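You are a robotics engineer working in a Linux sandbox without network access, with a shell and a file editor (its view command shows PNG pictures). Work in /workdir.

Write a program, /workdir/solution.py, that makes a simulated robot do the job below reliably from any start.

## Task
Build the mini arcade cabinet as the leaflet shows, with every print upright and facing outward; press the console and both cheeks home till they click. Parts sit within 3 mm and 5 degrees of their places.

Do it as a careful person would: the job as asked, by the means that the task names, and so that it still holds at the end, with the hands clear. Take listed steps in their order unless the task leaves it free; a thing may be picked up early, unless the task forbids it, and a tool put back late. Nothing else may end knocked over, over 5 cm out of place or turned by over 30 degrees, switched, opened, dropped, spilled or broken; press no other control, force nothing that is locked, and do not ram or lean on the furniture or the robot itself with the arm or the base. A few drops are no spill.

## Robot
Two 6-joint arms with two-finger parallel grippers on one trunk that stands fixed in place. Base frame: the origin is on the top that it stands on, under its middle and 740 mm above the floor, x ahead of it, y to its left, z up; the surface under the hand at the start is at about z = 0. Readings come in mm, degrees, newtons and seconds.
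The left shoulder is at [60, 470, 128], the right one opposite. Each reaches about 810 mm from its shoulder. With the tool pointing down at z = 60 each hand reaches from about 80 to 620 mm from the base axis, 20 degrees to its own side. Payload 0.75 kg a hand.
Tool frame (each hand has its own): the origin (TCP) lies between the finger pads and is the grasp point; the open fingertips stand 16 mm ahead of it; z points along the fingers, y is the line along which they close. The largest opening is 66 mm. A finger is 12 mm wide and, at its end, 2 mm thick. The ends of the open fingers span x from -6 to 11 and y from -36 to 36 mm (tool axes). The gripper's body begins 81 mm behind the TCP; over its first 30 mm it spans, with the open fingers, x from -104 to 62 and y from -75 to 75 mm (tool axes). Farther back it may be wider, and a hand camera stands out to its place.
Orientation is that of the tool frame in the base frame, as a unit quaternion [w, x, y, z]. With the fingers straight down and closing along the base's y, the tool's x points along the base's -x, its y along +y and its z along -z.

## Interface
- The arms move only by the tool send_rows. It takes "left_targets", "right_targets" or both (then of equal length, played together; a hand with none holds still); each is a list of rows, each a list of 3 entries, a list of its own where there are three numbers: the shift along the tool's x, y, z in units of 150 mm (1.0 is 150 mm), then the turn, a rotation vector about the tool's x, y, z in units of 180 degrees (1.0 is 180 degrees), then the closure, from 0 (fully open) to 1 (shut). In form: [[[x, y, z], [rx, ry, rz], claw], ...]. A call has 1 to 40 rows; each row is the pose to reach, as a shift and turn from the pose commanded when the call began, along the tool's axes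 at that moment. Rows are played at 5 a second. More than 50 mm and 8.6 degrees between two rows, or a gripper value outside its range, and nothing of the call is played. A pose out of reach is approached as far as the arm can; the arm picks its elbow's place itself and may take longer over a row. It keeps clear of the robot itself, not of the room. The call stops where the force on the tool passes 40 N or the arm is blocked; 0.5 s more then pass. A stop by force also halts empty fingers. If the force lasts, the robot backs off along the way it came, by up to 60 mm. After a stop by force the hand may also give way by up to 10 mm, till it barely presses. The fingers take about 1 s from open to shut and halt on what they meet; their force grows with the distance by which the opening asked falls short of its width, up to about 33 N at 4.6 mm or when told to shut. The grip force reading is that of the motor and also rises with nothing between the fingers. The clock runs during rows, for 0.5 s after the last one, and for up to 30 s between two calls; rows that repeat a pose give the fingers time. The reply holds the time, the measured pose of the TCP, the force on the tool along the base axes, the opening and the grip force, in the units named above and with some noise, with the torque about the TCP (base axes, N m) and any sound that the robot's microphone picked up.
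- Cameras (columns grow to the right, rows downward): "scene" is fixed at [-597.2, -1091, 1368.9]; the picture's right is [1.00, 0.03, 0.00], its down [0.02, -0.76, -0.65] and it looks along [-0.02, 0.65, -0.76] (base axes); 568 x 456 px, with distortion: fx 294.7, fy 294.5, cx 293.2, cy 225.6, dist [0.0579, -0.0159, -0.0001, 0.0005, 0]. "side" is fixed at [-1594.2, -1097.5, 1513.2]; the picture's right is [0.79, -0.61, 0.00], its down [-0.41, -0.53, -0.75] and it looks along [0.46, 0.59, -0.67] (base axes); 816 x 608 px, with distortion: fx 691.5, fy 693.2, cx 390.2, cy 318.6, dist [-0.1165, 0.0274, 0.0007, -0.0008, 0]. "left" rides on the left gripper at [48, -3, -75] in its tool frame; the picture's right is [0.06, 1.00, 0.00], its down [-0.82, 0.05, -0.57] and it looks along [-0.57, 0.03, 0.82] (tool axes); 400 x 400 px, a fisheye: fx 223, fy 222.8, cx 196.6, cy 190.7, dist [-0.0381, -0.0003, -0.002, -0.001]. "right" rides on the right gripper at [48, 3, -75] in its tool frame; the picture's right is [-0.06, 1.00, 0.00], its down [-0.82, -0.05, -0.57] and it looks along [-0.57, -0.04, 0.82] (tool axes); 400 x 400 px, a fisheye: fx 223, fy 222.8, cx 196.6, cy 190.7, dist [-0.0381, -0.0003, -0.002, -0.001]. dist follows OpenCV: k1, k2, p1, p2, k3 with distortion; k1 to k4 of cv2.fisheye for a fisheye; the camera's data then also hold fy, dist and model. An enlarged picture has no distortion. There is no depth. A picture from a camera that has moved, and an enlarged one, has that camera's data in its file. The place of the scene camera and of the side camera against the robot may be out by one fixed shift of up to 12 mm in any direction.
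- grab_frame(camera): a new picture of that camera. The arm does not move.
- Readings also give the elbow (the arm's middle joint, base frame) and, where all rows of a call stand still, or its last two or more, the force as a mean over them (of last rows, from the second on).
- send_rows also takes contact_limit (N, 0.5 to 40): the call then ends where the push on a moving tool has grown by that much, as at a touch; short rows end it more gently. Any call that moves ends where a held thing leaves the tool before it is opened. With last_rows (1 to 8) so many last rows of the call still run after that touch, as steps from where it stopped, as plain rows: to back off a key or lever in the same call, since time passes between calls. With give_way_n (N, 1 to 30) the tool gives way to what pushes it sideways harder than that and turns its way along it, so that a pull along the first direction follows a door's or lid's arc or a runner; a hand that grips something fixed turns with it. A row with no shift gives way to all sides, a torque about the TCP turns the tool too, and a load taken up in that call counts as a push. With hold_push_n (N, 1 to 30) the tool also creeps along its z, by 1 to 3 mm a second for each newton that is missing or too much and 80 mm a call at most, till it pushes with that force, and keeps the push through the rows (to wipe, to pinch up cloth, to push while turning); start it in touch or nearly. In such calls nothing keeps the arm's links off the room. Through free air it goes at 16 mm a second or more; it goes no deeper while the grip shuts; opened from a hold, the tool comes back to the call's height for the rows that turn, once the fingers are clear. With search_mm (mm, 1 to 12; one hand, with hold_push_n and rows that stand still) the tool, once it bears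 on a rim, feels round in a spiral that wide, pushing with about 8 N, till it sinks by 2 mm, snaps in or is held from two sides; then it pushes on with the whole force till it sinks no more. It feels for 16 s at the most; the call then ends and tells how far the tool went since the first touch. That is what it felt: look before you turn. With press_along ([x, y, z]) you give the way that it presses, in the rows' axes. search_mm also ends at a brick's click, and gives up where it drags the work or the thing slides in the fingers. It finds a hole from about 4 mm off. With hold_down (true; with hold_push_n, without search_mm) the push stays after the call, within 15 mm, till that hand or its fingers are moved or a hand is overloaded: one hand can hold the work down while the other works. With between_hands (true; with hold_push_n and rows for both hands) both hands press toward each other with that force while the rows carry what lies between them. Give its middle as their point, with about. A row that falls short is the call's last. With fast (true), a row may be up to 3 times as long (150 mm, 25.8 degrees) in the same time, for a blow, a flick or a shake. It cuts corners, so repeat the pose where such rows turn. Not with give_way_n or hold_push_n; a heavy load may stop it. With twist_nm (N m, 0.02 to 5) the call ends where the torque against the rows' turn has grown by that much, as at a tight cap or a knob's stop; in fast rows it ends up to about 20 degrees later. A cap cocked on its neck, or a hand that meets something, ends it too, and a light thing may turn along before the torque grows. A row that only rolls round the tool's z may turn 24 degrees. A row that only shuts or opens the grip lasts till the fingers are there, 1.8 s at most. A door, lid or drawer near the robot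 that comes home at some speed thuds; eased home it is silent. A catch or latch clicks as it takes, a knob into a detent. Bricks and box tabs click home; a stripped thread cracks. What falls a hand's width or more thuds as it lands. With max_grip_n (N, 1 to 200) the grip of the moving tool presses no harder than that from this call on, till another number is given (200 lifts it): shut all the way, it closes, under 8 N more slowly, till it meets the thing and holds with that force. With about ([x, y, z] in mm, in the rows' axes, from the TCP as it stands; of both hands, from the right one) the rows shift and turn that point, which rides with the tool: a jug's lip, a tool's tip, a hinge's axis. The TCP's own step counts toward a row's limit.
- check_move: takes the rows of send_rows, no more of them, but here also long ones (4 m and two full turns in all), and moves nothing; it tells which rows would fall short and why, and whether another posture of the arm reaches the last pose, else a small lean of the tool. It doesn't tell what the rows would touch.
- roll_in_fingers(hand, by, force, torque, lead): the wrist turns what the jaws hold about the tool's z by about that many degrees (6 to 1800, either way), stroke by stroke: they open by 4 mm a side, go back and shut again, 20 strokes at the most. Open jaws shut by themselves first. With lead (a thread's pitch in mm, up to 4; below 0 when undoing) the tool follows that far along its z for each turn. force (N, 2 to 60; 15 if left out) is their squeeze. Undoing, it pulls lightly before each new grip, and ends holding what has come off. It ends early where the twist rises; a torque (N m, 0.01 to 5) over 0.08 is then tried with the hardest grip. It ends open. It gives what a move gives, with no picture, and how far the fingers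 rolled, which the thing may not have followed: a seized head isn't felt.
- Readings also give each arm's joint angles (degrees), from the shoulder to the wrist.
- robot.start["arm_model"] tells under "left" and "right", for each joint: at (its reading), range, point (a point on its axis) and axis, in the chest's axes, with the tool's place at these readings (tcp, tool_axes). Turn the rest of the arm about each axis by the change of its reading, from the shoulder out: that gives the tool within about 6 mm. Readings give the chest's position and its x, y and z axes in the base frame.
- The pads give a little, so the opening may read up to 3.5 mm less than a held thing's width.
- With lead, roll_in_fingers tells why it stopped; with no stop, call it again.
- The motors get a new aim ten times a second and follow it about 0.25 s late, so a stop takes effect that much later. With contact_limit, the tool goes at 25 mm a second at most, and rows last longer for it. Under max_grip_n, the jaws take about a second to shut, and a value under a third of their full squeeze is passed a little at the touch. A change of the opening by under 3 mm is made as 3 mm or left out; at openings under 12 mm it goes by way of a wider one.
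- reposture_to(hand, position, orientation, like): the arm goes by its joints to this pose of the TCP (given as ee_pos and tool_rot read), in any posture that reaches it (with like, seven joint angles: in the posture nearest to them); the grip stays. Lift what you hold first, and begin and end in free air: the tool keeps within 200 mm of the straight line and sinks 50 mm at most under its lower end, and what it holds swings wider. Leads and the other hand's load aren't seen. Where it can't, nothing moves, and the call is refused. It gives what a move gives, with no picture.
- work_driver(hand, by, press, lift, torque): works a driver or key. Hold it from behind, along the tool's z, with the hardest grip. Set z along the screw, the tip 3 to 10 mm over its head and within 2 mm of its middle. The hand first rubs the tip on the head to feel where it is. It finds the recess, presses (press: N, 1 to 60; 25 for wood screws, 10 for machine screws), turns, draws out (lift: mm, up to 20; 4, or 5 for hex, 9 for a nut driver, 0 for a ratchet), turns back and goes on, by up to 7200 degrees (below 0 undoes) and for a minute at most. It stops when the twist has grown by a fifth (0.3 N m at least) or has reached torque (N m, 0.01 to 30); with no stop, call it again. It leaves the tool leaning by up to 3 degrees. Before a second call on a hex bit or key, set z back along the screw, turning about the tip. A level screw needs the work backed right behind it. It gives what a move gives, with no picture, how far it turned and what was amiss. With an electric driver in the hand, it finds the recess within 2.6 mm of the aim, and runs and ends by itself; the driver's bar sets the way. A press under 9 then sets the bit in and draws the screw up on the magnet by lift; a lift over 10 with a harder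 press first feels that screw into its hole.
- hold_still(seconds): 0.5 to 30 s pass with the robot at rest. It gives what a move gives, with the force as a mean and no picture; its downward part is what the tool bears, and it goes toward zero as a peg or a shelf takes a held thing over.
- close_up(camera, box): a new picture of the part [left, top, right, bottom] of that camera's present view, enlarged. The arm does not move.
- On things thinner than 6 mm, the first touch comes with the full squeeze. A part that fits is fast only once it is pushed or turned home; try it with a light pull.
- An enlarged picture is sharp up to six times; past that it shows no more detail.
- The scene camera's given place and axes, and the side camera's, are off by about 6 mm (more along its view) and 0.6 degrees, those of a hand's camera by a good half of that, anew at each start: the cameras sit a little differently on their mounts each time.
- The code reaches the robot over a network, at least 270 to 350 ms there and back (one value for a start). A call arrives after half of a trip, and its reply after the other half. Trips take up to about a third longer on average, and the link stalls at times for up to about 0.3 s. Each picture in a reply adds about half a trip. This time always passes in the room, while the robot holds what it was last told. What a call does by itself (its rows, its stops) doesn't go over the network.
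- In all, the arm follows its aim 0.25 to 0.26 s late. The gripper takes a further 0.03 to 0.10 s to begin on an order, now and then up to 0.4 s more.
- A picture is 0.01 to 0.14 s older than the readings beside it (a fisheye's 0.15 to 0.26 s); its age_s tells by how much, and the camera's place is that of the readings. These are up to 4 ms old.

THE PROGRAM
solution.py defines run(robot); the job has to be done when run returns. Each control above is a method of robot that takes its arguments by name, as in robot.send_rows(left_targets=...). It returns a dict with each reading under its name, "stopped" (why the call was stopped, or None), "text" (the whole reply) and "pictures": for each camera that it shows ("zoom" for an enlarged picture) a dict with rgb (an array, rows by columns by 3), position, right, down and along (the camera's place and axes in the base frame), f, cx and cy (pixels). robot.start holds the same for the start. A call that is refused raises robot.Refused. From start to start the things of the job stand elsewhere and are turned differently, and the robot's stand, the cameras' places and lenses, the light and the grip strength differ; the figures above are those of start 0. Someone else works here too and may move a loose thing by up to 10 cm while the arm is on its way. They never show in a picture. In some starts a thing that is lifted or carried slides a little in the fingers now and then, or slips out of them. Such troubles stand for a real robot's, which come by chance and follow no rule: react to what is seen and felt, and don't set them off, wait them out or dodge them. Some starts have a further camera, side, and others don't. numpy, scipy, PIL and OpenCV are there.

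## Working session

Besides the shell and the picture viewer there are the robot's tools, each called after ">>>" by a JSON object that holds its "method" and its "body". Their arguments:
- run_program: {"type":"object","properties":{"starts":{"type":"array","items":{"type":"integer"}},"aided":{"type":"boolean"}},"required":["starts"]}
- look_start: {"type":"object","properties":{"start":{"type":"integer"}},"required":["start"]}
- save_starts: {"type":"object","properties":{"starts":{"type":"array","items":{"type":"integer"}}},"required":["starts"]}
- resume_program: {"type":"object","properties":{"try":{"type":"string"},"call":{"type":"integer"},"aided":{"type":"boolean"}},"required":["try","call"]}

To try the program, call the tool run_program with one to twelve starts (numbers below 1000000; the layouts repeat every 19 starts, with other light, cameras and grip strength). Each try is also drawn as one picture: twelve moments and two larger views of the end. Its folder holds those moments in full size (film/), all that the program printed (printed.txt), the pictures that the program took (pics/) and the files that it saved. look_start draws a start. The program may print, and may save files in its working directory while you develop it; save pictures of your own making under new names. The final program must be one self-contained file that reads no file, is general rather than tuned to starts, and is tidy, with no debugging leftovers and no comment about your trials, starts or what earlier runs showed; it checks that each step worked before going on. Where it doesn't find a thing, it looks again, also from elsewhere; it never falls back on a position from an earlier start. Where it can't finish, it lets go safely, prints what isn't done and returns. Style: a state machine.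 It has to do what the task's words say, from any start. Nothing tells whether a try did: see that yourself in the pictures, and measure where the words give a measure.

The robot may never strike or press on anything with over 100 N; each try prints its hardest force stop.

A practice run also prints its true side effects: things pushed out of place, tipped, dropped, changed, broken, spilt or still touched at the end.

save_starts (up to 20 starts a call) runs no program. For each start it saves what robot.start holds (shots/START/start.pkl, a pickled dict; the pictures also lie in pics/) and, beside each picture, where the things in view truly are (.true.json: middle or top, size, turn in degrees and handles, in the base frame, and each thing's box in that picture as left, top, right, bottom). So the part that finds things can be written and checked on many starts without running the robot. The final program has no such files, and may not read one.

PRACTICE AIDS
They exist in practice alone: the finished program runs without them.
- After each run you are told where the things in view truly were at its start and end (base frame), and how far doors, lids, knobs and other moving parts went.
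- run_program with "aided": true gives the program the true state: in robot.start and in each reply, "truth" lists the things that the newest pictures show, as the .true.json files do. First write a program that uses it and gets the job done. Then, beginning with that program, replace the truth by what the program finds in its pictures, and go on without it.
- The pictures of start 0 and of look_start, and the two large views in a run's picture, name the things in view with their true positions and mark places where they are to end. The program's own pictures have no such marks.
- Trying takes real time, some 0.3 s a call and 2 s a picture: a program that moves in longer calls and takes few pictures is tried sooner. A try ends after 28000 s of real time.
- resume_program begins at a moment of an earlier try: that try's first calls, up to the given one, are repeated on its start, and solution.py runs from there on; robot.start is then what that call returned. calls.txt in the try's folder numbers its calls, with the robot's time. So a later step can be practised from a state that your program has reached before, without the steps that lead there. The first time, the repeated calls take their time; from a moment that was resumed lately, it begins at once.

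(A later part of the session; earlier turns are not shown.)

```bash
cd /workdir && cat src/e_arms.py src/f_bench.py
```

```text
# --------------------------------------------------------------------------
# Moving the arms.
# --------------------------------------------------------------------------

FINGERTIPS = shift(3.5, 0, 16)
WIDEST = 66.0
HAND_BALLS = np.array([(0, y, -96, 27) for y in (-54, -20, 20, 54)]
                      + [(0, 0, z, 42) for z in (-125, -165, -200)]
                      + [(-80, 0, -108, 32), (-70, 0, -135, 36), (50, 0, -84, 19), (40, 0, -105, 22)], float)
FINGER_BALLS = np.array([(0, 2, 13, 3), (7, 2, 13, 3), (-2, 5, 2, 5), (8, 5, 2, 5), (-5, 8, -12, 8), (8, 8, -12, 8),
                         (-9, 13, -30, 11), (9, 13, -30, 11), (-15, 17, -57, 17), (13, 17, -57, 17)], float)


class Trouble(Exception):
    """A step did not work; the message says what was seen or felt."""


class Arm:
    FLEX = doubt(0.35, 0.35, 0.15, 0.15)
    PLAY = np.array([0.08, 0.5, 0.3, 0.08, 0.1, 0.1])
    STIFFNESS = np.array([13.1, 80.7, 69.1, 3.2, 11.3, 3.2])
    NEAR_ENOUGH = np.array([0.015, 0.04, 0.04, 0.35, 0.35, 0.3])

    def __init__(self, bench, name):
        self.bench, self.name = bench, name
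        estimate, start = bench.estimate, bench.robot.start
        self.shoulder = np.array([60.0, 470.0 if name == "left" else -470.0, 128.0])
        self.linkage = Linkage(estimate, Frame(estimate, None, shift(*self.shoulder), doubt(1, 0.5, 0.15, 0.1)))
        self.tool = Frame(estimate, self.linkage, np.eye(4), self.FLEX, hand_shape())
        self.fingers = [Frame(estimate, self.tool, np.eye(4), doubt(0.2, 0.2, 0.1, 0.1), finger_shape(side))
                        for side in (-1, 1)]
        self.read(start)
        self.lens = Picture(start["pictures"][name])
        self.camera = Frame(estimate, self.tool, inverse(self.reading) @ self.lens.stated, doubt(2.5, 4.5, 0.3, 0.3))
        self.command, self.opening = self.reading, WIDEST
        self.sag, self.way = np.zeros(6), np.zeros(6)
        self.load = None

    def read(self, reply):
        w, x, y, z = reply[self.name + "_tool_rot"]
        self.reading = pose(Rotation.from_quat([x, y, z, w]).as_matrix(), reply[self.name + "_ee_pos"])
        self.width, self.force = reply[self.name + "_width"], np.array(reply[self.name + "_ft_force"])
        self.torque = np.array(reply[self.name + "_ft_torque"])
        joints = solve_joints(self.shoulder, self.reading)
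        self.tool.fade(0.99 * np.exp(-np.linalg.norm(joints - self.joints) / 30), self.FLEX)
        self.linkage.read(joints)
        for side, finger in zip((-1, 1), self.fingers):
            finger.local = shift(y=side * self.width / 2)

    @property
    def joints(self):
        return self.linkage.joints

    @property
    def push(self):
        """The downward push by the shoulder's torque alone, in which the other joints' friction does not show."""
        lever = (self.reading[:3, 3] - self.shoulder) / 1000
        axis = np.cross(lever, UP)
        return (np.cross(lever, self.force) + self.torque) @ axis / (axis @ axis)

    def joints_for(self, tool):
        """The joint readings at which the tool truly has this pose (or these poses)."""
        return solve_joints(np.zeros(3), inverse(self.linkage.parent.place()) @ tool) - self.linkage.offsets

    def balls(self, joints, width=None, loaded=True):
        """Centres and radii of balls that cover the arm and its load in each of these postures."""
        frames = link_frames(self.shoulder, np.atleast_2d(joints) + self.linkage.offsets)
        finger = FINGER_BALLS + [0, (self.width if width is None else width) / 2, 0, 0]
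        balls = np.r_[HAND_BALLS, finger, finger * [1, -1, 1, 1]]
        if self.load and loaded:
            points = carry(self.load.local, self.load.shape.lattice)
            balls = np.r_[balls, np.c_[points, np.zeros(len(points))]]
        hand = balls[:, :3] @ frames[-1][:, :3, :3].swapaxes(1, 2) + frames[-1][:, None, :3, 3]
        elbow, wrist = frames[1][:, None, :3, 3], frames[2][:, None, :3, 3]
        forearm = elbow + np.linspace(0, 0.86, 7)[:, None] * (wrist - elbow)
        return np.concatenate([hand, forearm], 1), np.r_[balls[:, 3], np.full(7, 38)]

    def send(self, poses):
        """Plays tool poses as rows."""
        for first in range(0, len(poses), 40):
            chunk = poses[first:first + 40]
            twists = [pose_twist(inverse(self.command) @ tool) for tool in chunk]
            closure = float(1 - self.opening / WIDEST)
            rows = [[(twist[:3] / 150).tolist(), (twist[3:] / 180).tolist(), closure] for twist in twists]
            stopped = self.bench.call("send_rows", **{self.name + "_targets": rows})["stopped"]
            self.command = self.reading if stopped else chunk[-1]
            if stopped:
                raise Trouble(f"the {self.name} arm was stopped: {stopped}")

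    def drive(self, aims, stride=30.0, rest=0):
        """Commands the joints through these postures, at most stride mm a row."""
        corners = [solve_joints(self.shoulder, self.command), *aims]
        poses = []
        for a, b in zip(corners, corners[1:]):
            fine = link_frames(self.shoulder, np.linspace(a, b, 13))[-1]
            longest = np.max([apart(*pair) for pair in zip(fine, fine[1:])], axis=0) * 12
            count = int(max(longest / (stride, min(stride / 3, 8)))) + 1
            poses += list(link_frames(self.shoulder, np.linspace(a, b, count + 1)[1:])[-1])
        self.send(poses + poses[-1:] * rest)

    def move(self, *postures, stride=30.0, rest=0):
        """Goes through postures in free air, leading each joint by its sag and its friction."""
        if not within_range(np.array(postures)).all():
            raise Trouble(f"a place is out of the {self.name} arm's reach")
        changes = np.diff([self.joints, *postures], axis=0)
        ways = np.sign(changes) * (abs(changes) > self.NEAR_ENOUGH)
        self.drive(np.add(postures, self.sag) + ways * self.PLAY, stride, rest)
        lag = link_frames(self.shoulder, postures[-1])[-1][:2, 3] - self.reading[:2, 3]
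        if self.push > 10 or np.linalg.norm(lag) > 15:
            raise Trouble(f"the {self.name} hand met something on its way")
        self.sag = np.clip(self.sag + postures[-1] - self.joints, -1.8, 1.8)

    def step_toward(self, point, goal):
        """The posture that brings a point of the tool to its goal with as few sticky joints as can be."""
        change = self.joints_for(goal @ inverse(point)) - self.joints
        posture = self.joints + change * (abs(change) > self.NEAR_ENOUGH)
        trials = posture + self.linkage.offsets + np.eye(4, 6, -1) / 10
        places = (self.linkage.parent.place() @ link_frames((0, 0, 0), trials)[-1] @ point)[:, :3, 3]
        slopes = (places[1:] - places[0]).T * 10
        posture[:3] += np.linalg.solve(slopes, goal[:3, 3] - places[0])
        rising = np.linalg.solve(slopes, UP)
        if abs(self.joints[1] - posture[1]) < abs(rising[1]):
            posture[:3] += rising * (self.joints[1] - posture[1]) / rising[1]
        return posture

    def settle(self, point, goal, across=1.0, height=2.0, angle=1.0, tries=8):
        """Corrects until a point of the tool rests at its goal."""
        for _ in range(tries):
            now = self.tool.place() @ point
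            miss = goal[:3, 3] - now[:3, 3]
            LOG("   settle", miss, turn_vector(goal[:3, :3] @ now[:3, :3].T), self.sag)
            if np.hypot(*miss[:2]) < across and abs(miss[2]) < height and apart(now, goal)[1] < angle:
                return True
            self.move(self.step_toward(point, goal), stride=6)
        return False

    def slide(self, tool, stride=10.0):
        """Goes to a tool pose along a straight line."""
        start = self.tool.place()
        shares = np.linspace(0, 1, int(apart(start, tool)[0] / 25) + 2)[1:]
        self.move(*[self.joints_for(between(start, tool, share)) for share in shares], stride=stride)

    def rise(self, height):
        """Goes straight up, as far as the arm reaches."""
        for share in (1, 0.8, 0.6, 0.4, 0.2):
            tool = shift(z=share * height) @ self.tool.place()
            if within_range(self.joints_for(tool)):
                self.slide(tool, 6 if self.load else 9)
                return

    def offset(self, point, goal):
        """Where a point of the tool is against its goal, as a twist in the goal's axes."""
        return pose_twist(inverse(goal) @ self.tool.place() @ point)

    def steer(self, point, goal, sink):
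        """One small step that leads a point of the tool onto the goal's z axis and down it. Returns how far it sank."""
        offset = self.offset(point, goal)
        spin = -0.3 * (offset[3:] - np.clip(offset[3:], -0.6, 0.6))
        step = twist_pose(np.r_[-0.7 * np.clip(offset[:2], -4, 4), -sink, spin])
        self.send([self.command @ point @ step @ inverse(point)])
        LOG("   steer", self.offset(point, goal), self.force, self.push, float(sink))
        return offset[2] - self.offset(point, goal)[2]

    def lower(self, point, goal, height, stride):
        """Steers a point of the tool down to a height over its goal. Returns False if something holds it up."""
        lag = 0.0
        while (left := self.offset(point, goal)[2] - height) > 0:
            if lag > 2 and self.push > 6:
                return False
            sink = min(stride, max(left / 2, 1.3))
            lag = max(0.0, 0.95 * lag + sink - self.steer(point, goal, sink))
        return True

    def press(self, point, done):
        """Pushes straight down at a point of the tool, harder step by step till done() holds, then eases off."""
        start = solve_joints(self.shoulder, self.command)
        trials = self.joints + self.linkage.offsets + np.eye(7, 6, -1) / 10
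        heights = (link_frames(self.shoulder, trials)[-1] @ point)[:, 2, 3]
        give = (heights[0] - heights[1:]) * 10 / self.STIFFNESS
        for force in range(3, 34, 3):
            if done() or np.linalg.norm(self.force) > 35:
                break
            self.drive([start + force * give], stride=2.5)
            LOG("   press", force, (self.tool.place() @ point)[:3, 3], turn_vector((self.tool.place() @ point)[:3, :3]), self.force, 10 * (solve_joints(self.shoulder, self.command) - self.joints))
        self.drive([start], stride=8)

    def set_jaws(self, opening):
        self.opening = min(opening, WIDEST)
        self.send([self.command] * 2)

    def fix_command(self):
        """Gives the present pose as an absolute command, so that later rows count from a known one."""
        x, y, z, w = Rotation.from_matrix(self.reading[:3, :3]).as_quat()
        self.command = self.reading
        self.bench.call("reposture_to", hand=self.name, position=self.reading[:3, 3].tolist(), orientation=[w, x, y, z],
                        like=self.bench.reply[self.name + "_joint angles"])

    def picture(self, middle=None, radius=None):
        """The hand camera's whole view, or an enlargement of a ball in the base frame."""
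        self.bench.freshen()
        if middle is None:
            return Picture(self.bench.robot.grab_frame(camera=self.name)["pictures"][self.name])
        point = carry(inverse(self.camera.place()), middle)
        half = np.clip(self.lens.focal[0] * np.arctan(radius / np.linalg.norm(point)), 34, 150)
        centre = np.clip(self.lens.project(point), half, self.lens.size - half)
        corners = np.r_[centre - half, centre + half].tolist()
        return Picture(self.bench.robot.close_up(camera=self.name, box=corners)["pictures"]["zoom"])


# --------------------------------------------------------------------------
# Planning where the arms go and where they look from.
# --------------------------------------------------------------------------


class Bench:
    """The robot and what is known of the things before it."""

    def __init__(self, robot):
        self.robot, self.reply, self.fresh = robot, robot.start, True
        self.estimate = Estimate()
        self.left, self.right = self.arms = Arm(self, "left"), Arm(self, "right")
        self.things = []
        self.unknown_height = 150.0
        self.clicks = 0
        self.rng = np.random.default_rng(0)

    def add(self, name, shape, faint=False):
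        self.things.append(Thing(self.estimate, name, shape, faint))
        return self.things[-1]

    def call(self, control, **arguments):
        self.reply, self.fresh = getattr(self.robot, control)(**arguments), True
        for arm in self.arms:
            arm.read(self.reply)
        self.clicks += bool(re.search(r"heard:.*(snap|click)", self.reply["text"]))
        return self.reply

    def freshen(self):
        """Makes sure that the readings are as new as the picture about to be taken, for the arms creep."""
        if not self.fresh:
            self.call("hold_still", seconds=0.5)
        self.fresh = False

    def other(self, arm):
        return self.left if arm is self.right else self.right

    def nearer(self, point):
        """The nearer one of the empty hands."""
        return min(self.arms, key=lambda arm: (bool(arm.load), abs(arm.shoulder[1] - point[1])))

    def gaps(self, arm, joints, skip=(), width=None, beside=None):
        """An arm's distance from each obstacle in each posture; beside are the other arm's postures to allow for."""
        centres, radii = arm.balls(joints, width)
        x, y, z = centres.transpose(2, 0, 1)
        ground = np.interp(z - radii - self.unknown_height, [-500, 12, 70, 1000], [-500, 12, 22, 950]) + radii
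        mast = np.minimum(np.hypot(x, y) - 26, np.maximum(np.hypot(x, y) - 56, z - 100))
        far_edge = np.minimum(450 + 0.4 * z, 560) - x
        # Other things may lie at the table's ends, so only the fingers go low there.
        ends = np.where(radii > FINGER_BALLS[:, 3].max(), np.maximum(z - 65, 375 - abs(y)), 1e3)
        gaps = [ground, mast, far_edge, ends]
        gaps += [np.maximum(np.hypot(x - one.shoulder[0], y - one.shoulder[1]) - 85, z - 190) for one in self.arms]
        gaps += [thing.shape.distance(thing.place(), centres) for thing in self.things
                 if thing not in (*skip, self.left.load, self.right.load)]
        partner = self.other(arm)
        for posture in [partner.joints] if beside is None else beside:
            others, sizes = partner.balls(posture)
            gaps.append((cdist(centres.reshape(-1, 3), others[0]) - sizes - 5).min(1).reshape(x.shape))
        return (np.array(gaps) - radii).min(2)

    def clearance(self, *arguments, **options):
        return self.gaps(*arguments, **options).min(0)

    def find_way(self, arm, goal, margin=22.0):
        """Postures that lead to a goal clear of everything known: two random trees, grown till they meet."""
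        ends = np.array([arm.joints, goal])
        at_ends = np.minimum(self.gaps(arm, ends), 14)[:, None] - 2
        tips = link_frames(arm.shoulder, ends)[-1][:, :3, 3]

        def steps(a, b):
            return int(np.max(abs(b - a) / [2, 2, 3, 5, 5, 9])) + 2

        def clear(a, b):
            way = np.linspace(a, b, steps(a, b))
            distances = cdist(link_frames(arm.shoulder, way)[-1][:, :3, 3], tips)
            return (self.gaps(arm, way) >= np.minimum(margin, (at_ends + 0.12 * distances).min(2))).all()

        def shortened(way):
            if len(way) < 3:
                return way
            farthest = next((k for k in range(len(way) - 1, 1, -1) if clear(way[0], way[k])), 1)
            return way[:1] + shortened(way[farthest:])

        if clear(*ends):
            return [goal]
        trees = [[[end]] for end in ends]
        for attempt in range(1500):
            side = attempt % 2
            branch = trees[side][self.rng.integers(len(trees[side]))]
            size = min(30 + 3 * attempt, self.rng.uniform(20, 150))
            tool = link_frames(arm.shoulder, branch[-1])[-1]
            via = solve_joints(arm.shoulder, shift(*size * (0.5 * self.rng.normal(size=3) + 0.7 * UP)) @ tool)
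            via += self.rng.uniform(0, 1, 6) ** 5 * (ends[1 - side] - via)
            if within_range(via) and via[1] > min(-5, *ends[:, 1]) and clear(branch[-1], via):
                trees[side].append(branch + [via])
                nearest = min(trees[1 - side], key=lambda other: steps(via, other[-1]))
                if clear(via, nearest[-1]):
                    way = branch + [via] + nearest[::-1]
                    LOG("  way", arm.name, attempt, at_ends.min(0)[0], goal)
                    return shortened(way[::-1] if side else way)[1:]
        raise Trouble(f"there is no clear way for the {arm.name} arm")

    def travel(self, arm, goal):
        arm.move(*self.find_way(arm, goal), stride=22 if arm.load else 32, rest=1)

    def park(self, arm):
        side = np.sign(arm.shoulder[1])
        rest = arm.joints_for(pose(turn([0, 0, -30 * side]) @ turn([0, 180, 0]), (320, 330 * side, 270)))
        if abs(rest - arm.joints).max() > 6:
            self.travel(arm, rest)

    def viewpoint(self, arm, points, toward, distance, beside=None, scene=None):
        """A free posture from which a hand's camera sees these points, from near one of these directions."""
        middle = np.mean(points, axis=0)
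        grid = np.meshgrid(np.arange(0, 360, 15), (12, 22, 33, 45, 58, 72, 84), (1, 1.25, 1.6), (8, 27),
                           np.arange(0, 360, 30))
        bearing, rise, farther, raised, roll = (values.ravel() for values in grid)
        facing = Rotation.from_euler("ZYZ", np.c_[bearing, -90 - rise, roll], degrees=True)
        outward = -facing.apply(UP)
        cameras = np.tile(np.eye(4), (len(bearing), 1, 1))
        cameras[:, :3, :3] = (facing * Rotation.from_rotvec(np.outer(raised, [-RAD, 0, 0]))).as_matrix()
        cameras[:, :3, 3] = middle + outward * (distance * farther)[:, None]
        joints = arm.joints_for(cameras @ inverse(arm.camera.local))
        astray = np.arccos(np.clip(outward @ unit(np.atleast_2d(toward)).T, -1, 1)).min(1) / RAD
        costs = (astray + 30 * (farther - 1) + 10 * (raised < 15)
                 + 0.04 * abs(joints - arm.joints).sum(1) + 0.05 * abs(joints[:, 3]))
        chosen = np.flatnonzero(within_range(joints, 4) & (joints[:, 1] > -5) & (abs(joints[:, [0, 3]]) < 105).all(1))
        chosen = chosen[np.argsort(costs[chosen])][:2500]
        chosen = chosen[self.clearance(arm, joints[chosen], beside=beside) > 18] if len(chosen) else []
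        scene = scene or [(thing.shape, thing.place()) for thing in self.things]
        best, hidden = None, {}
        for k in chosen:
            if best is not None and costs[k] >= costs[best]:
                break
            eye = tuple(cameras[k, :3, 3].round())
            if eye not in hidden:
                rays = np.subtract(points, eye)
                depth = trace([(shape, inverse(shift(*eye)) @ place) for shape, place in scene], unit(rays), UP)[0]
                hidden[eye] = np.mean(depth < np.linalg.norm(rays, axis=1) - 6)
            costs[k] += 90 * hidden[eye]
            if best is None or costs[k] < costs[best]:
                best = k
        if best is None:
            raise Trouble(f"the {arm.name} arm has no free place to look from")
        LOG("  view", arm.name, bearing[best], rise[best], farther[best], raised[best], roll[best], costs[best], astray[best])
        return joints[best]

    def pin_place(self, arm, board, near):
        """A free tool pose in which an arm's shut fingers stand on a tray, as near to a point as can be."""
        count, room = 6000, board.shape.half[:2] - 12
        spots = carry(board.place(), np.c_[self.rng.uniform(-room, room, (count, 2)), np.full(count, 5)])
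        angles = self.rng.uniform((-180, 130, -180), 180, (count, 3))
        tools = np.tile(np.eye(4), (count, 1, 1))
        tools[:, :3, :3], tools[:, :3, 3] = Rotation.from_euler("ZYZ", angles, degrees=True).as_matrix(), spots
        tools = tools @ inverse(FINGERTIPS)
        low, high = (arm.joints_for(shift(z=height) @ tools) for height in (12, 40))
        costs = np.linalg.norm(spots - near, axis=1) + abs(low[:, 3]) - angles[:, 1]
        for k in np.argsort(costs):
            if within_range(np.array([low[k], high[k]]), 4).all() and self.clearance(arm, [low[k], high[k]], [board]).min() > 10:
                LOG("  pin", spots[k], angles[k], low[k])
                return tools[k]
        raise Trouble(f"the {arm.name} hand cannot reach the {board.name}")

    def face(self, arm, point, toward, distance, skip=()):
        """Brings a hand's camera to look at a point, with the other arm out of the way."""
        self.park(self.other(arm))
        scene = [(thing.shape, thing.place()) for thing in self.things if thing not in skip]
        self.travel(arm, self.viewpoint(arm, [point], toward, distance, scene=scene))


# --------------------------------------------------------------------------
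# Finding things and keeping track of them.
# --------------------------------------------------------------------------


def level(frame, height=0.0):
    return flat_pose(frame[0, 3], frame[1, 3], height, yaw_of(frame))


Trial = namedtuple("Trial", "merit share sightings")


class Eyes:
    LOOKOUTS = [(200, 0), (190, 235), (190, -235), (200, -1), (70, -235), (310, -235), (90, 235), (300, 235),
                (200, -120), (200, 120), (220, -360), (220, 360)]

    def __init__(self, bench):
        self.bench, self.estimate = bench, bench.estimate

    def look(self, arm, things, middle=None, radius=None, loose=()):
        """Takes a picture and corrects the estimate by it. Returns the share of each thing's outline in it.

        Only the loose things are sought farther off, and believed if they are found to have moved.
        """
        estimate, picture = self.estimate, arm.picture(middle, radius)
        sightings = estimate.measure(arm.camera, picture, things)
        for thing in loose:
            if sightings[thing].share < 0.8:
                wider = estimate.measure(arm.camera, picture, [thing], SHOVE)[thing]
                if wider.share > max(sightings[thing].share + 0.08, SURE):
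                    sightings[thing] = wider
        RECORD(arm, picture, sightings)
        believed = {thing: sighting for thing, sighting in sightings.items()
                    if (thing in loose and sighting.share >= SURE) or not estimate.surprises(arm.camera, thing, sighting)}
        LOG("   ignored", [getattr(thing, "name", "finger") for thing in things if thing not in believed]) if len(believed) < len(things) else 0
        estimate.absorb(arm.camera, believed)
        return [believed[thing].share if thing in believed else 0.0 for thing in things]

    def look_at(self, arm, thing):
        """Looks at a thing together with what it stands in. Returns the share of each."""
        group = [thing.parent, thing] if isinstance(thing.parent, Thing) else [thing]
        return self.look(arm, group, thing.middle(), 1.15 * np.linalg.norm(thing.shape.half) + 5, group[:1])

    def try_place(self, arm, picture, thing, place, spread):
        """Fits a thing and its riders to a picture near a place."""
        thing.put(arm.camera, inverse(arm.camera.place()) @ place, spread)
        group = [*thing.riders(), thing]
        sightings = self.estimate.measure(arm.camera, picture, group)
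        share = np.mean(sorted(sighting.share for sighting in sightings.values())[-3:])
        scene = self.estimate.scene(arm.camera.place(), group[::-1])
        scene[:len(group)] = [(one.shape, sightings[one].pose) for one in group[::-1]]
        return Trial(share - stray_share(picture, scene, arm.camera.place()[2, :3]), share, sightings)

    def accept(self, arm, thing, sightings):
        """Puts a thing where it was sighted. A broad one that looks level stands flat on the table."""
        place = arm.camera.place() @ sightings[thing].pose
        if thing.shape.half[:2].min() > 50 and (tilt_of(place) < 2.5 or self.bench.unknown_height):
            thing.put(None, level(place), doubt(40, 0.3, 0.1, 20))
        else:
            thing.put(None, place, doubt(40, 40, 20, 20))
        if self.estimate.surprises(arm.camera, thing, sightings[thing]):
            thing.put(None, thing.place(), NUDGE)
        else:
            self.estimate.absorb(arm.camera, sightings)

    def identify(self, arm, thing, places):
        """Decides by an enlarged picture at which of these places, and which way round, a thing stands."""
        middle = thing.shape.middle
        radius = np.linalg.norm(thing.shape.half)
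        picture = arm.picture(carry(places[0], middle + 50 * UP * bool(thing.riders())), 1.1 * radius + 10)
        about_face = shift(*middle) @ flat_pose(0, 0, 0, 180) @ shift(*-middle)
        trials = [self.try_place(arm, picture, thing, place @ way, doubt(3, 3, 1.5, 3))
                  for place in places for way in (np.eye(4), about_face)]
        best = max(trials, key=lambda trial: trial.merit)
        LOG("  identify", thing.name, [f"{trial.share:.2f}/{trial.merit:.2f}" for trial in trials])
        RECORD(arm, picture, best.sightings)
        if best.share < (SEEN if thing.faint else SURE):
            thing.forget()
            return False
        self.accept(arm, thing, best.sightings)
        return True

    def recognise(self, arm, thing, around, reach):
        """Searches the hand camera's whole view for a thing."""
        thing.forget()
        picture, camera = arm.picture(), arm.camera.place()
        group = [(thing.shape, np.eye(4))] + [(rider.shape, rider.local) for rider in thing.riders()]
        taller = [(shape, frame) for shape, frame in self.estimate.scene(camera) if shape.half[2] > 10]
        rated = []
        for score, place in search(picture, camera, group, taller, around, reach):
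            trial = self.try_place(arm, picture, thing, place, doubt(5, 7, 2.5, 5))
            if score > 0.12 and trial.share > 0.35:
                rated.append((score + trial.share, camera @ trial.sightings[thing].pose))
        thing.forget()
        rated.sort(key=lambda entry: -entry[0])
        LOG("  recognise", thing.name, [(round(float(a), 2), *p[:2, 3].round().astype(int).tolist()) for a, p in rated[:4]])
        places = [place for rating, place in rated if rating > rated[0][0] - 0.25]
        while places:
            near = [apart(place, places[0])[0] < 25 for place in places]
            if self.identify(arm, thing, [place for place, close in zip(places, near) if close]):
                return True
            places = [place for place, close in zip(places, near) if not close]
        return False

    def overlook(self, arm, point):
        self.bench.face(arm, point, [0, 0.3 * np.sign(arm.shoulder[1]), 1], 320, self.bench.things[1:])

    def locate(self, thing, near):
        """Looks for a thing from one place after the other, beginning near a point."""
        for x, y in sorted(self.LOOKOUTS, key=lambda spot: np.hypot(*np.subtract(spot, near[:2]))):
            arm = self.bench.nearer((x, y))
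            self.overlook(arm, (x, y, 20))
            if self.recognise(arm, thing, (x, y), 160):
                LOG("found", thing.name, thing.place()[:3, 3], yaw_of(thing.place()))
                return
        raise Trouble(f"the {thing.name} is not to be seen standing anywhere")

    def review(self, things, point):
        """Checks from above that those of the things near a point are still in their places; seeks those that are not."""
        near = [thing for thing in things if not thing.parent and np.linalg.norm(thing.middle() - point) < 200]
        if near:
            arm = self.bench.nearer(point)
            self.overlook(arm, np.mean([thing.middle() for thing in near], axis=0))
            for thing, share in zip(near, self.look(arm, near)):
                if share < SEEN:
                    self.locate(thing, thing.middle())

    def examine(self, thing, sides):
        """Measures a thing anew from one of these directions (in its own axes); seeks it if it has moved."""
        for _ in range(3):
            place, middle, holder = thing.place(), thing.middle(), thing.parent
            if middle[2] < -100:
                self.locate(thing, middle)
                continue
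            arm = self.bench.nearer(middle)
            self.bench.face(arm, middle, np.array(sides) @ place[:3, :3].T, 190, [thing])
            if holder:
                holder_share, share = self.look_at(arm, thing)
                if share >= SURE:
                    return
                if holder_share >= SURE:
                    thing.put(None, place, SHOVE)
                else:
                    self.locate(holder, middle)
            elif self.identify(arm, thing, [thing.place()]):
                return
            elif not self.recognise(arm, thing, middle, 80):
                self.locate(thing, middle)

    def locate_board(self, arm, board):
        """Finds the leaflet, which leans at the far side of the table, so that the arms can keep off it."""
        for toward in ([-1, 0.3, 0.9], [-1, 0.7, 1.2]):
            self.bench.face(arm, (490, 0, 120), toward, 400)
            picture = arm.picture()
            trials = [self.try_place(arm, picture, board, flat_pose(x, y, 0, -90), doubt(22, 1, 0.3, 10))
                      for x in (470, 510, 550) for y in range(-120, 121, 48)]
            _, share, sightings = max(trials, key=lambda trial: trial.share)
            RECORD(arm, picture, sightings)
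            board.put(None, level(arm.camera.place() @ sightings[board].pose), NUDGE)
            LOG("found", board.name, board.place()[:3, 3], yaw_of(board.place()))
            if share >= SURE:
                return
```

```bash
cd /workdir && cat src/g_job.py; cat dev/post.py
```

```text
# --------------------------------------------------------------------------
# The steps of the leaflet.
# --------------------------------------------------------------------------

X, Y, Z = range(3)
Pinch = namedtuple("Pinch", "point axis width leans", defaults=[(0,)])
Grip = namedtuple("Grip", "tool width cost")


@dataclass
class Step:
    name: str
    shape: Shape
    seat: tuple           # the part's place in the plinth's frame
    entry: float          # how far it slides down from where it first engages
    pinches: list         # where the fingertips can take it, the best first
    shows: list           # the directions from which it is best seen
    clicks: bool = False  # whether it has to be pressed home
    stored: tuple = None  # its place in the rack

    def grips(self):
        """The tool poses, in the part's frame, in which a hand can hold it."""
        for rank, pinch in enumerate(self.pinches):
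            for yaw in (0, 180):
                for lean in pinch.leans:
                    facing = turn([0, 0, yaw + 90 * (pinch.axis == X)]) @ turn([0, 180 + lean, 0])
                    yield Grip(pose(facing, pinch.point) @ inverse(FINGERTIPS), pinch.width, 6 * rank + 0.3 * abs(lean))


def leaflet_steps():
    slight = (0, 5, -5, 9, -9, 13, -13)
    leans = (*slight, 17, -17)
    above = [(x, y, 1.2) for x in (-0.3, 0.3) for y in (-1, 1)]
    corners = [(x, y, 0.9) for x in (-1, 1) for y in (-0.9, 0.9)]
    cheeks = [Step(name, cheek_shape(side), (45 * side, 0, 10.4), 9.6, [Pinch((-2 * side, 9, 86), X, 10)], corners,
                   clicks=True, stored=(42 * side, 45, 5)) for name, side in (("yellow cheek", -1), ("black cheek", 1))]
    return [
        Step("plinth", plinth_shape(), (0, 0, 0), 0, [Pinch((0, 24, 21), Y, 21.6)], above),
        Step("battery", battery_shape(), (0, 24, 19.8), 7.2,
             [Pinch((0, 0, 13), Y, 16), Pinch((0, 0, 14), X, 52, leans)], corners),
        Step("console", console_shape(), (0, -20, 20.3), 9.7, [Pinch((0, 0, 22), Y, 44, leans)], corners, clicks=True),
        *cheeks,
        Step("service panel", service_shape(), (0, 40, 20.1), 140, [Pinch((0, 0, 88), Y, 4, slight)],
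             [(0.6, 1, 0.7), (-0.6, 1, 0.7)], stored=(0, -28, 5)),
        Step("screen panel", screen_shape(), (0, 9, 70.7), 89.6, [Pinch((0, 0, 56), Y, 4, leans)],
             [(0.6, -1, 0.9), (-0.6, -1, 0.9)], stored=(0, -72, 5)),
        Step("roof", roof_shape(), (0, 20, 151.5), 9, [Pinch((0, 0, 4), Y, 58.6, leans)],
             [(x, y, 0.5) for x in (-0.6, 0.6) for y in (-1, 1)])]


@dataclass
class Berth:
    """Where a part is to be put."""
    host: Thing         # what takes it; None for the table
    place: np.ndarray   # its pose in the host
    entry: float = 0.0  # the height of the mouth over that
    aside: float = 0.0  # the side (along x) on which there is room to come in

    def at(self, height=0.0):
        return (self.host.place() if self.host else np.eye(4)) @ self.place @ shift(z=height)

    def over(self, height):
        """A pose above the mouth, the farther to the free side the higher it is."""
        return self.at(self.entry + height) @ shift(x=self.aside * np.interp(height, [0, 12, 20], [0, 1.5, 13]))


# --------------------------------------------------------------------------
# The state machine. Each state is a method that returns the next state:
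#
#   survey > find > grasp > lift > carry_over > align > enter > seat > release > check > find (next part) or finish
#
# A state whose check fails raises Trouble, which leads to recover and from there back in, or to put_back.
# --------------------------------------------------------------------------


class Job:
    HOVER = 24.0
    MOST_SETBACKS = 10
    SLIP = np.diag(np.square([1.2, 0.2, 1.2, 1.0, 1.5, 0.4]))

    def __init__(self, robot):
        self.bench = Bench(robot)
        self.eyes = Eyes(self.bench)
        self.failures = (Trouble, robot.Refused)
        self.steps = leaflet_steps()
        self.leaflet = self.bench.add("leaflet", leaflet_shape())
        self.rack = self.bench.add("rack", rack_shape())
        self.tray = self.bench.add("tray", tray_shape(), faint=True)
        self.parts = [self.bench.add(step.name, step.shape) for step in self.steps]
        self.plinth = self.parts[0]
        self.done = self.setbacks = self.misses = 0
        self.arm = self.grip = self.berth = self.origin = None
        self.putting_back = False

    @property
    def step(self):
        return self.steps[self.done]

    @property
    def part(self):
        return self.parts[self.done]

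    @property
    def watcher(self):
        return self.bench.other(self.arm)

    def run(self):
        state = self.survey
        while state:
            LOG("STATE", state.__name__, self.done, self.bench.reply["time"])
            try:
                state = state()
            except self.failures as failure:
                print(f"In the state '{state.__name__}': {failure}")
                LOG("TROUBLE", failure)
                self.setbacks += 1
                state = self.recover

    # Choices.

    def ease(self, arm, step, grip, start, seats):
        """How well within its reach an arm takes a part with this grip from a start to each of these seats."""
        places = [start, shift(z=45) @ start, seats, shift(z=step.entry + self.HOVER) @ seats]
        ease = 15.0
        for joints in (arm.joints_for(place @ grip.tool) for place in places):
            room = np.minimum(joints - JOINT_RANGES[:, 0], JOINT_RANGES[:, 1] - joints).min(-1)
            ease = np.minimum(ease, np.minimum(room, np.interp(joints[..., 1], [-30, -11, -7], [1, 5, 15])))
        return ease

    def choose_site(self):
        """A free place for the plinth at which every part can be brought in by one of the arms."""
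        sites = np.array([flat_pose(x, y, 0, yaw) for x in range(165, 226, 15) for y in range(-60, 61, 5)
                          for yaw in (-104, -95, -85, -76)])
        ease = [np.max([self.ease(arm, step, grip, part.place(), sites @ shift(*step.seat)) - grip.cost / 3
                        for arm in self.bench.arms for grip in step.grips()], axis=0)
                for part, step in zip(self.parts, self.steps)]
        others = [thing for thing in self.bench.things if thing is not self.plinth]
        theirs = np.vstack([carry(thing.place(), thing.shape.corners) for thing in others])
        own = np.array([carry(site, self.plinth.shape.corners) for site in sites])
        gap = np.min([thing.shape.distance(thing.place(), own).min(1) for thing in others]
                     + [[self.plinth.shape.distance(site, theirs).min() for site in sites]], axis=0)
        merit = np.interp(ease, [-50, 1, 7, 14], [-500, 0, 12, 16]).sum(0) + np.interp(gap, [-50, 7, 20], [-500, 7, 11])
        merit += [0.1 * yaw_of(site) - abs(site[:2, 3] - (195, 10)) @ (0.1, 0.02) for site in sites]
        LOG("site", sites[merit.argmax()][:2, 3], yaw_of(sites[merit.argmax()]), np.array(ease)[:, merit.argmax()], gap[merit.argmax()])
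        return sites[merit.argmax()]

    def choose_berth(self):
        if self.part is self.plinth:
            return Berth(None, self.choose_site())
        return Berth(self.plinth, shift(*self.step.seat), self.step.entry, np.sign(self.step.seat[X]))

    def choose_grip(self):
        """The arm and the grip with the most room and reach."""
        start, seat, options = self.part.place(), self.berth.at(), []
        for arm in self.bench.arms:
            for grip in self.step.grips():
                ease = self.ease(arm, self.step, grip, start, seat)
                postures = arm.joints_for(np.array([start, shift(z=45) @ start, seat]) @ grip.tool)
                rooms = self.bench.clearance(arm, postures, [self.part, self.plinth, self.tray, self.rack],
                                             min(grip.width + 14, WIDEST), beside=[])
                if ease > 0:
                    merit = np.interp(rooms, [-50, 4, 12], [-200, 8, 12]).sum() + ease - grip.cost
                    options.append((merit - 0.02 * abs(postures[:, 5]).max(), arm, grip))
                    LOG(None, DEV.setdefault("opt", {}).update({options[-1][0]: (arm.name, grip.width, grip.cost, round(ease), rooms.round().tolist())}))
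        if not options:
            raise Trouble(f"neither hand can take the {self.step.name} to its place")
        LOG("  option", repr(DEV["opt"][max(o[0] for o in options)]))
        return max(options, key=lambda option: option[0])[1:]

    # What the states share.

    def offset(self, height=0.0):
        """Where the part is against a height over its berth, as a twist."""
        return pose_twist(inverse(self.berth.at(height)) @ self.part.place())

    def engaged(self):
        """Whether the part is in the mouth of its berth."""
        offset = self.offset(self.berth.entry)
        return self.berth.entry > 0 and np.hypot(*offset[:2]) < 5 and offset[Z] < -3 and np.linalg.norm(offset[3:]) < 10

    def holding(self):
        return self.arm is not None and self.arm.load is not None and self.arm.width > 1.2

    def allow_slip(self):
        """Checks that the part is still held, and allows that it has slid or swung between the fingertips."""
        if not self.holding():
            raise Trouble(f"the {self.step.name} has left the fingers")
        lever = adjoint(inverse(self.part.local) @ FINGERTIPS)
        self.part.loosen(lever @ self.SLIP @ lever.T)

    def watch(self, arm, height, radius):
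        """Looks at the berth's host and the part together. Returns the share of each."""
        things = [self.berth.host, self.part]
        shares = self.eyes.look(arm, things, self.berth.at(height)[:3, 3], radius, () if arm.load else things)
        LOG("  off", self.offset(self.berth.entry), pose_twist(self.grip.tool @ self.part.local) if self.arm.load else self.offset())
        return shares

    def sees_host(self, arm):
        host = [self.berth.host]
        return self.eyes.look(arm, host, self.berth.over(0)[:3, 3], 95, host)[0] >= SEEN

    def hover_posture(self):
        """The posture in which the working arm holds the part over its berth, as high as it can."""
        tools = [self.berth.over(self.HOVER + more) @ inverse(self.part.local) for more in (16, 8, 0, -6)]
        postures = self.arm.joints_for(np.array(tools))
        return next((posture for posture in postures if within_range(posture, 3)), postures[-1])

    def post_watcher(self):
        """Brings the other hand to where its camera will see the part enter its berth."""
        bench, arm, berth, shape = self.bench, self.arm, self.berth, self.step.shape
        foot = carry(berth.over(3), shape.corners[shape.corners[:, Z] < 0.1])
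        ahead = berth.over(self.HOVER) @ inverse(self.part.place())
        scene = [(thing.shape, thing.place()) for thing in bench.things if thing is not self.part]
        scene += [(frame.shape, ahead @ frame.place()) for frame in (self.part, arm.tool, *arm.fingers)]
        toward = np.array(self.step.shows) @ berth.at()[:3, :3].T + bench.rng.normal(size=3) * 0.4 * bool(self.setbacks)
        beside = [arm.joints, self.hover_posture(), arm.joints_for(berth.at() @ inverse(self.part.local))]
        bench.travel(self.watcher, bench.viewpoint(self.watcher, foot, toward, 185, beside, scene))

    def feel_in(self, goal):
        """Sways the part while it rests lightly on a rim. Returns whether it then sank."""
        sunk = 0.0
        for x, y in ((1.3, 0), (-1.3, 0), (0, 2), (0, -2), (2.6, 0), (-2.6, 0), (0, 0)):
            for _ in range(3):
                sunk += self.arm.steer(self.part.local, goal @ shift(x, y), 0.1)
                if sunk > 2.5:
                    return True
        return False

    def pinch_frame(self):
        """The frame between the fingertips at the chosen grip, with z along the way out of it."""
        tips = self.part.place() @ self.grip.tool @ FINGERTIPS
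        across = unit(np.cross(tips[:3, Y], UP))
        return pose(np.c_[across, tips[:3, Y], np.cross(across, tips[:3, Y])], tips[:3, 3])

    def pinch_depth(self):
        """How far the part stands out above the fingertips."""
        return carry(inverse(self.pinch_frame()) @ self.part.place(), self.part.shape.corners)[:, Z].max()

    def calibrate(self, arm, directions):
        """Learns from views of the plinth where a hand and its camera truly are."""
        eyes, plinth = self.eyes, self.plinth
        for toward in directions:
            self.bench.face(arm, plinth.middle(), toward, 200, [plinth])
            if toward[X] == 0:
                eyes.look(arm, arm.fingers, carry(arm.tool.place(), (0, 0, 2)), 50)
                eyes.look(arm, [plinth], loose=[plinth])
            if max(eyes.look_at(arm, plinth)) < SURE and not eyes.recognise(arm, plinth, plinth.middle(), 80):
                raise Trouble("the plinth is no longer where it was seen")

    def pull_free(self):
        """Sets the part down again, and lifts it while the other hand holds the tray under it down."""
        arm, helper = self.arm, self.watcher
        arm.lower(self.part.local, self.origin, 1, 5)
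        helper.set_jaws(0)
        tool = self.bench.pin_place(helper, self.tray, self.origin[:3, 3])
        spot = shift(*carry(tool, FINGERTIPS[:3, 3]))
        self.bench.travel(helper, helper.joints_for(shift(z=35) @ tool))
        helper.lower(inverse(tool) @ spot, spot, -15, 4)
        helper.send([shift(z=-8) @ helper.command])
        LOG("pinned", helper.push)
        for _ in range(7):
            arm.send([shift(z=7) @ arm.command])
            LOG("   pull", self.part.place()[:3, 3], arm.push, helper.tool.place()[:3, 3], helper.push)
        helper.rise(50)
        helper.set_jaws(WIDEST)
        self.bench.park(helper)

    # The states.

    def survey(self):
        """Finds everything, and learns where the hands truly are."""
        bench, eyes = self.bench, self.eyes
        for arm in bench.arms:
            arm.fix_command()
        for part, step in zip(self.parts, self.steps):
            if step.stored:
                part.put(self.rack, shift(*step.stored), doubt(0.7, 0.3, 1.5, 1))
        eyes.locate(self.plinth, (200, 0))
        eyes.locate(self.rack, (200, 200))
        bench.unknown_height = 50.0
        self.calibrate(bench.left, [(0, 0.3, 1), (-0.7, 0.7, 1)])
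        eyes.locate_board(bench.left, self.leaflet)
        self.calibrate(bench.left, [(1, 0.5, 1)])
        self.calibrate(bench.right, [(0, -0.3, 1), (1, -0.5, 1), (-0.7, -0.7, 1)])
        for part, step in zip(self.parts[1:], self.steps[1:]):
            if not step.stored:
                eyes.locate(part, (200, -200))
        with suppress(Trouble):
            eyes.locate(self.tray, self.parts[1].middle())
        bench.unknown_height = 0.0
        return self.find

    def find(self):
        """Measures the next part where it stands now and decides how to take it."""
        self.arm, self.putting_back = None, False
        self.rack.loosen(doubt(2, 0, 0, 1))
        self.part.loosen(doubt(0.3, 0, 1, 0.5))
        self.eyes.review(self.parts[self.done + 1:], self.part.middle())
        self.eyes.examine(self.part, self.step.shows)
        self.berth = self.choose_berth()
        self.arm, self.grip = self.choose_grip()
        return self.grasp

    def grasp(self):
        """Brings the fingers round the part, under the hand's own camera, and shuts them."""
        arm, part, grip, name = self.arm, self.part, self.grip, self.step.name
        point, depth = inverse(part.place() @ grip.tool) @ self.pinch_frame(), self.pinch_depth()
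        self.bench.park(self.watcher)
        self.bench.travel(arm, arm.joints_for(self.pinch_frame() @ shift(z=depth + 40) @ inverse(point)))
        if max(self.eyes.look_at(arm, part)) < SEEN:
            raise Trouble(f"the {name} is no longer where it was seen")
        arm.opening = min(grip.width + 14, WIDEST)
        arm.slide(self.pinch_frame() @ shift(z=depth + 12) @ inverse(point))
        share, target = max(self.eyes.look_at(arm, part)), self.pinch_frame()
        if share < 0.35 or np.hypot(*arm.offset(point, target)[:2]) > 12:
            raise Trouble(f"the {name} is no longer under the hand")
        arm.settle(point, target @ shift(z=depth + 10), across=2, height=5, angle=1.2)
        if not arm.lower(point, target, 0.8, 5) and arm.offset(point, target)[Z] > 3:
            raise Trouble(f"the fingers met something on their way round the {name}")
        arm.set_jaws(0)
        if abs(arm.width - grip.width) > 3:
            arm.set_jaws(max(arm.width, grip.width) + 10)
            raise Trouble(f"the fingers did not close squarely on the {name}")
        askew = pose_twist(inverse(FINGERTIPS) @ part.place_in(arm.tool) @ grip.tool @ FINGERTIPS)
        LOG("gripped", name, arm.width, self.bench.reply[arm.name + "_grip_force"], askew)
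        self.origin, self.misses, arm.load = part.place(), 0, part
        part.put(arm.tool, FINGERTIPS @ twist_pose(askew * [1, 0, 1, 1, 1, 0]) @ inverse(grip.tool @ FINGERTIPS), 0)
        self.allow_slip()
        if self.engaged():
            self.post_watcher()
            return self.seat
        return self.lift

    def lift(self):
        """Lifts the part, and checks that the tray stays behind if the part stood on it."""
        tray, spot = self.tray, self.origin[:3, 3]
        on_tray = tray.shape.distance(tray.place(), spot) < 3
        before = self.eyes.look(self.arm, [tray], spot, 130, [tray])[0] if on_tray else 0
        self.arm.rise(35)
        self.bench.clicks = 0
        self.allow_slip()
        if before >= SEEN:
            tray.loosen(doubt(1.5, 0, 0, 1))
            if self.eyes.look(self.arm, [tray], spot, 130)[0] < before / 2:
                self.pull_free()
        return self.carry_over

    def carry_over(self):
        """Brings the part over its berth, after the other hand has seen that the berth is still there."""
        host = self.berth.host
        if host:
            self.post_watcher()
            if not self.sees_host(self.watcher):
                self.eyes.examine(host, self.steps[0].shows)
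                self.post_watcher()
        self.allow_slip()
        self.bench.travel(self.arm, self.hover_posture())
        self.allow_slip()
        return self.align if host else self.seat

    def align(self):
        """Looks at the part and its berth with both cameras, and lines them up."""
        arm, berth, size = self.arm, self.berth, self.step.shape.half[Z] / 2
        self.sees_host(arm)
        host, own = self.watch(self.watcher, berth.entry + 15 + size, 85 + size)
        if min(own, host) < SEEN:
            raise Trouble(f"the {(self.part if own < host else berth.host).name} is not seen where it should be")
        arm.settle(self.part.local, berth.over(20), across=4, height=5, angle=1.5)
        arm.settle(self.part.local, berth.over(12), across=2, height=3, angle=0.7)
        self.allow_slip()
        self.watch(self.watcher, berth.entry + 10, 70)
        self.watch(arm, berth.entry + 5, 70)
        return self.enter

    def enter(self):
        """Eases the part into the mouth of its berth and checks by eye that it is in."""
        arm, mouth = self.arm, self.berth.over(0)
        if not arm.lower(self.part.local, mouth, -5, 1.3) and self.feel_in(mouth):
            arm.lower(self.part.local, mouth, -5, 1.3)
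        self.allow_slip()
        self.berth.host.loosen(doubt(0.7, 0, 0, 0.4))
        self.watch(self.watcher, self.berth.entry + 10, 70)
        if not self.engaged():
            raise Trouble(f"the {self.step.name} has not entered its seat")
        return self.seat

    def seat(self):
        """Slides the part down till it bears, and presses it home if it is one that clicks."""
        arm, goal = self.arm, self.berth.at()
        for _ in range(3):
            if arm.lower(self.part.local, goal, 4, 5):
                arm.lower(self.part.local, goal, -10, 1.5)
            if self.offset()[Z] < 3 or not self.berth.host or not self.feel_in(goal):
                break
        self.allow_slip()
        if self.step.clicks and not self.putting_back:
            arm.press(FINGERTIPS, lambda: self.bench.clicks)
        return self.release

    def release(self):
        """Lets go of the part and draws the fingers straight up and off it."""
        arm, part = self.arm, self.part
        part.put(None, part.place(), NUDGE)
        arm.load = None
        arm.send([shift(z=3) @ arm.command])
        arm.set_jaws(self.grip.width + 10)
        arm.rise(self.pinch_depth() + 30)
        arm.set_jaws(WIDEST)
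        return self.recover if self.putting_back else self.check

    def check(self):
        """Measures the part that was let go against its seat. From then on it counts as a piece of the plinth."""
        part, step, plinth = self.part, self.step, self.plinth
        plinth.put(None, level(plinth.place()), doubt(2, 0.3, 0.1, 1.5))
        if part is plinth:
            if max(self.eyes.look_at(self.arm, part)) < SURE or max(apart(part.place(), self.berth.at())) > 8:
                raise Trouble("the plinth does not stand where it was set down")
        else:
            let_go = self.offset()[Z]
            for height in (0, let_go) if let_go < 2 else (let_go, 0):
                part.put(plinth, self.berth.place @ shift(z=height), doubt(0.7, 3, 0.7, 0.7))
                share = self.watch(self.watcher, max(step.entry - 20, 25), 90)[1]
                if share >= SURE:
                    break
            part.put(None, part.place(), NUDGE)
            distance, angle = apart(*(place @ shift(*step.shape.middle) for place in (part.place(), self.berth.at())))
            LOG("placed", step.name, let_go, self.offset(), distance, angle, share * 100)
            if share < SEEN or distance > 2.5 or angle > 3:
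                raise Trouble(f"the {step.name} is not seen in its seat")
            if step.clicks and not self.bench.clicks:
                raise Trouble(f"the {step.name} has not clicked")
            plinth.shape = plinth.shape.joined(step.shape, self.berth.place)
            part.forget()
        self.done, self.setbacks, self.arm = self.done + 1, 0, None
        return self.find if self.done < len(self.steps) else self.finish

    def recover(self):
        """Gets the working hand clear after a setback and picks the state from which to try again."""
        arm = self.arm
        if self.setbacks > self.MOST_SETBACKS + 3 * self.holding():
            return self.finish
        if self.bench.unknown_height:
            return self.survey
        if self.holding():
            if self.engaged():
                return self.seat
            self.misses += 1
            arm.rise(np.clip(self.HOVER - self.offset(self.berth.entry)[Z], 5, 35))
            if self.misses == 2 and self.berth.host:
                self.eyes.examine(self.berth.host, self.steps[0].shows)
                self.bench.park(self.watcher)
            return self.put_back if self.misses > 3 or self.setbacks > self.MOST_SETBACKS else self.carry_over
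        if arm:
            if arm.load:
                self.part.put(None, level(self.part.place(), 3), SHOVE)
                arm.load = None
            arm.rise(50)
            arm.set_jaws(WIDEST)
        return self.find

    def put_back(self):
        """Sends a part that does not go in back to where it stood, to be taken afresh or left there."""
        stored = self.step.stored
        self.berth = Berth(self.rack, shift(*stored), 10) if stored else Berth(None, self.origin)
        self.putting_back = True
        return self.carry_over

    def finish(self):
        """Sets down what is still held, takes the hands clear and tells what is not done."""
        if self.holding():
            with suppress(*self.failures):
                self.arm.lower(self.part.local, level(self.part.place()), -10, 5)
                self.release()
        for arm in self.bench.arms:
            with suppress(*self.failures):
                self.bench.park(arm)
        left = [step.name for step in self.steps[self.done:]]
        print("Not done: " + ", ".join(left) if left else "The cabinet is built.")


def run(robot):
    Job(robot).run()

import pickle, time, traceback, os
np.set_printoptions(suppress=True, precision=1, linewidth=200, floatmode="fixed")
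DEV = dict(rec=[], calls=[], lines=0)
def LOG(*a):
  if a[0] is not None: DEV["lines"] += 1; print(*[f"{x:.1f}" if isinstance(x, float) else np.array(x) if isinstance(x, tuple) else x for x in a], file=LOGFILE, flush=True)
LOGFILE = open("log.txt", "w")
def RECORD(arm, picture, out):
    camera, frames = arm.camera, list(out)
    nm = lambda f: getattr(f, "name", "").split(" ")[0].replace("plinth", "plinth%d" % len(f.shape.solids)) or ("hand" if len(f.shape.solids) == 4 else "finger%d" % np.sign(f.shape.middle[1]))
    rest = [f for f in camera.estimate.frames if f.shape and f not in frames]
    LOG("  pic", len(DEV["rec"]), arm.name[0], " ".join(f"{nm(f)}:{(x.share or 0):.2f}({apart(f.place_in(camera), x.pose)[0]:.1f},{apart(f.place_in(camera), x.pose)[1]:.1f})" for f, x in out.items()))
    DEV["rec"].append(dict(jpg=cv2.imencode(".png", picture.rgb.astype(np.uint8))[1], lens={k: v for k, v in vars(picture).items() if k not in ("rgb", "smooth")}, up=camera.place()[2, :3], n=len(frames), cam=camera.place(),
        prior=[f.place_in(camera) for f in frames], scene=[(nm(f), out[f].pose) for f in frames] + [(nm(f), f.place_in(camera)) for f in rest], shares=[out[f].share or 0 for f in frames]))
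_call = Bench.call
def call(self, control, **kw):
    r = _call(self, control, **kw)
    DEV["calls"].append(dict(control=control, kw={k: len(v) if k.endswith("targets") else v for k, v in kw.items()}, time=r["time"], line=DEV["lines"], **{a.name: dict(cmd=solve_joints(a.shoulder, a.command), q=a.joints, tool=a.tool.place(), F=a.force, T=a.torque, w=a.width, opening=a.opening, g=r[a.name + "_grip_force"], push=a.push, load=a.load and a.load.name) for a in self.arms}))
    extra = [l for l in r["text"].split("\n") if not l.startswith(("time", "left_", "right_", "chest", "left joints", "right joints", "stops so far")) and not (control == "hold_still" and "heard" not in l)]
    if extra: LOG("   !!", r["time"], extra)
    return r
Bench.call = call
main = run
def run(robot):
    try: main(robot)
    except Exception: print(traceback.format_exc()[-700:])
    finally:
        pickle.dump(DEV["rec"], open("rec.pkl", "wb")); pickle.dump(DEV["calls"], open("calls.pkl", "wb")); LOG("cpu", time.process_time())
```

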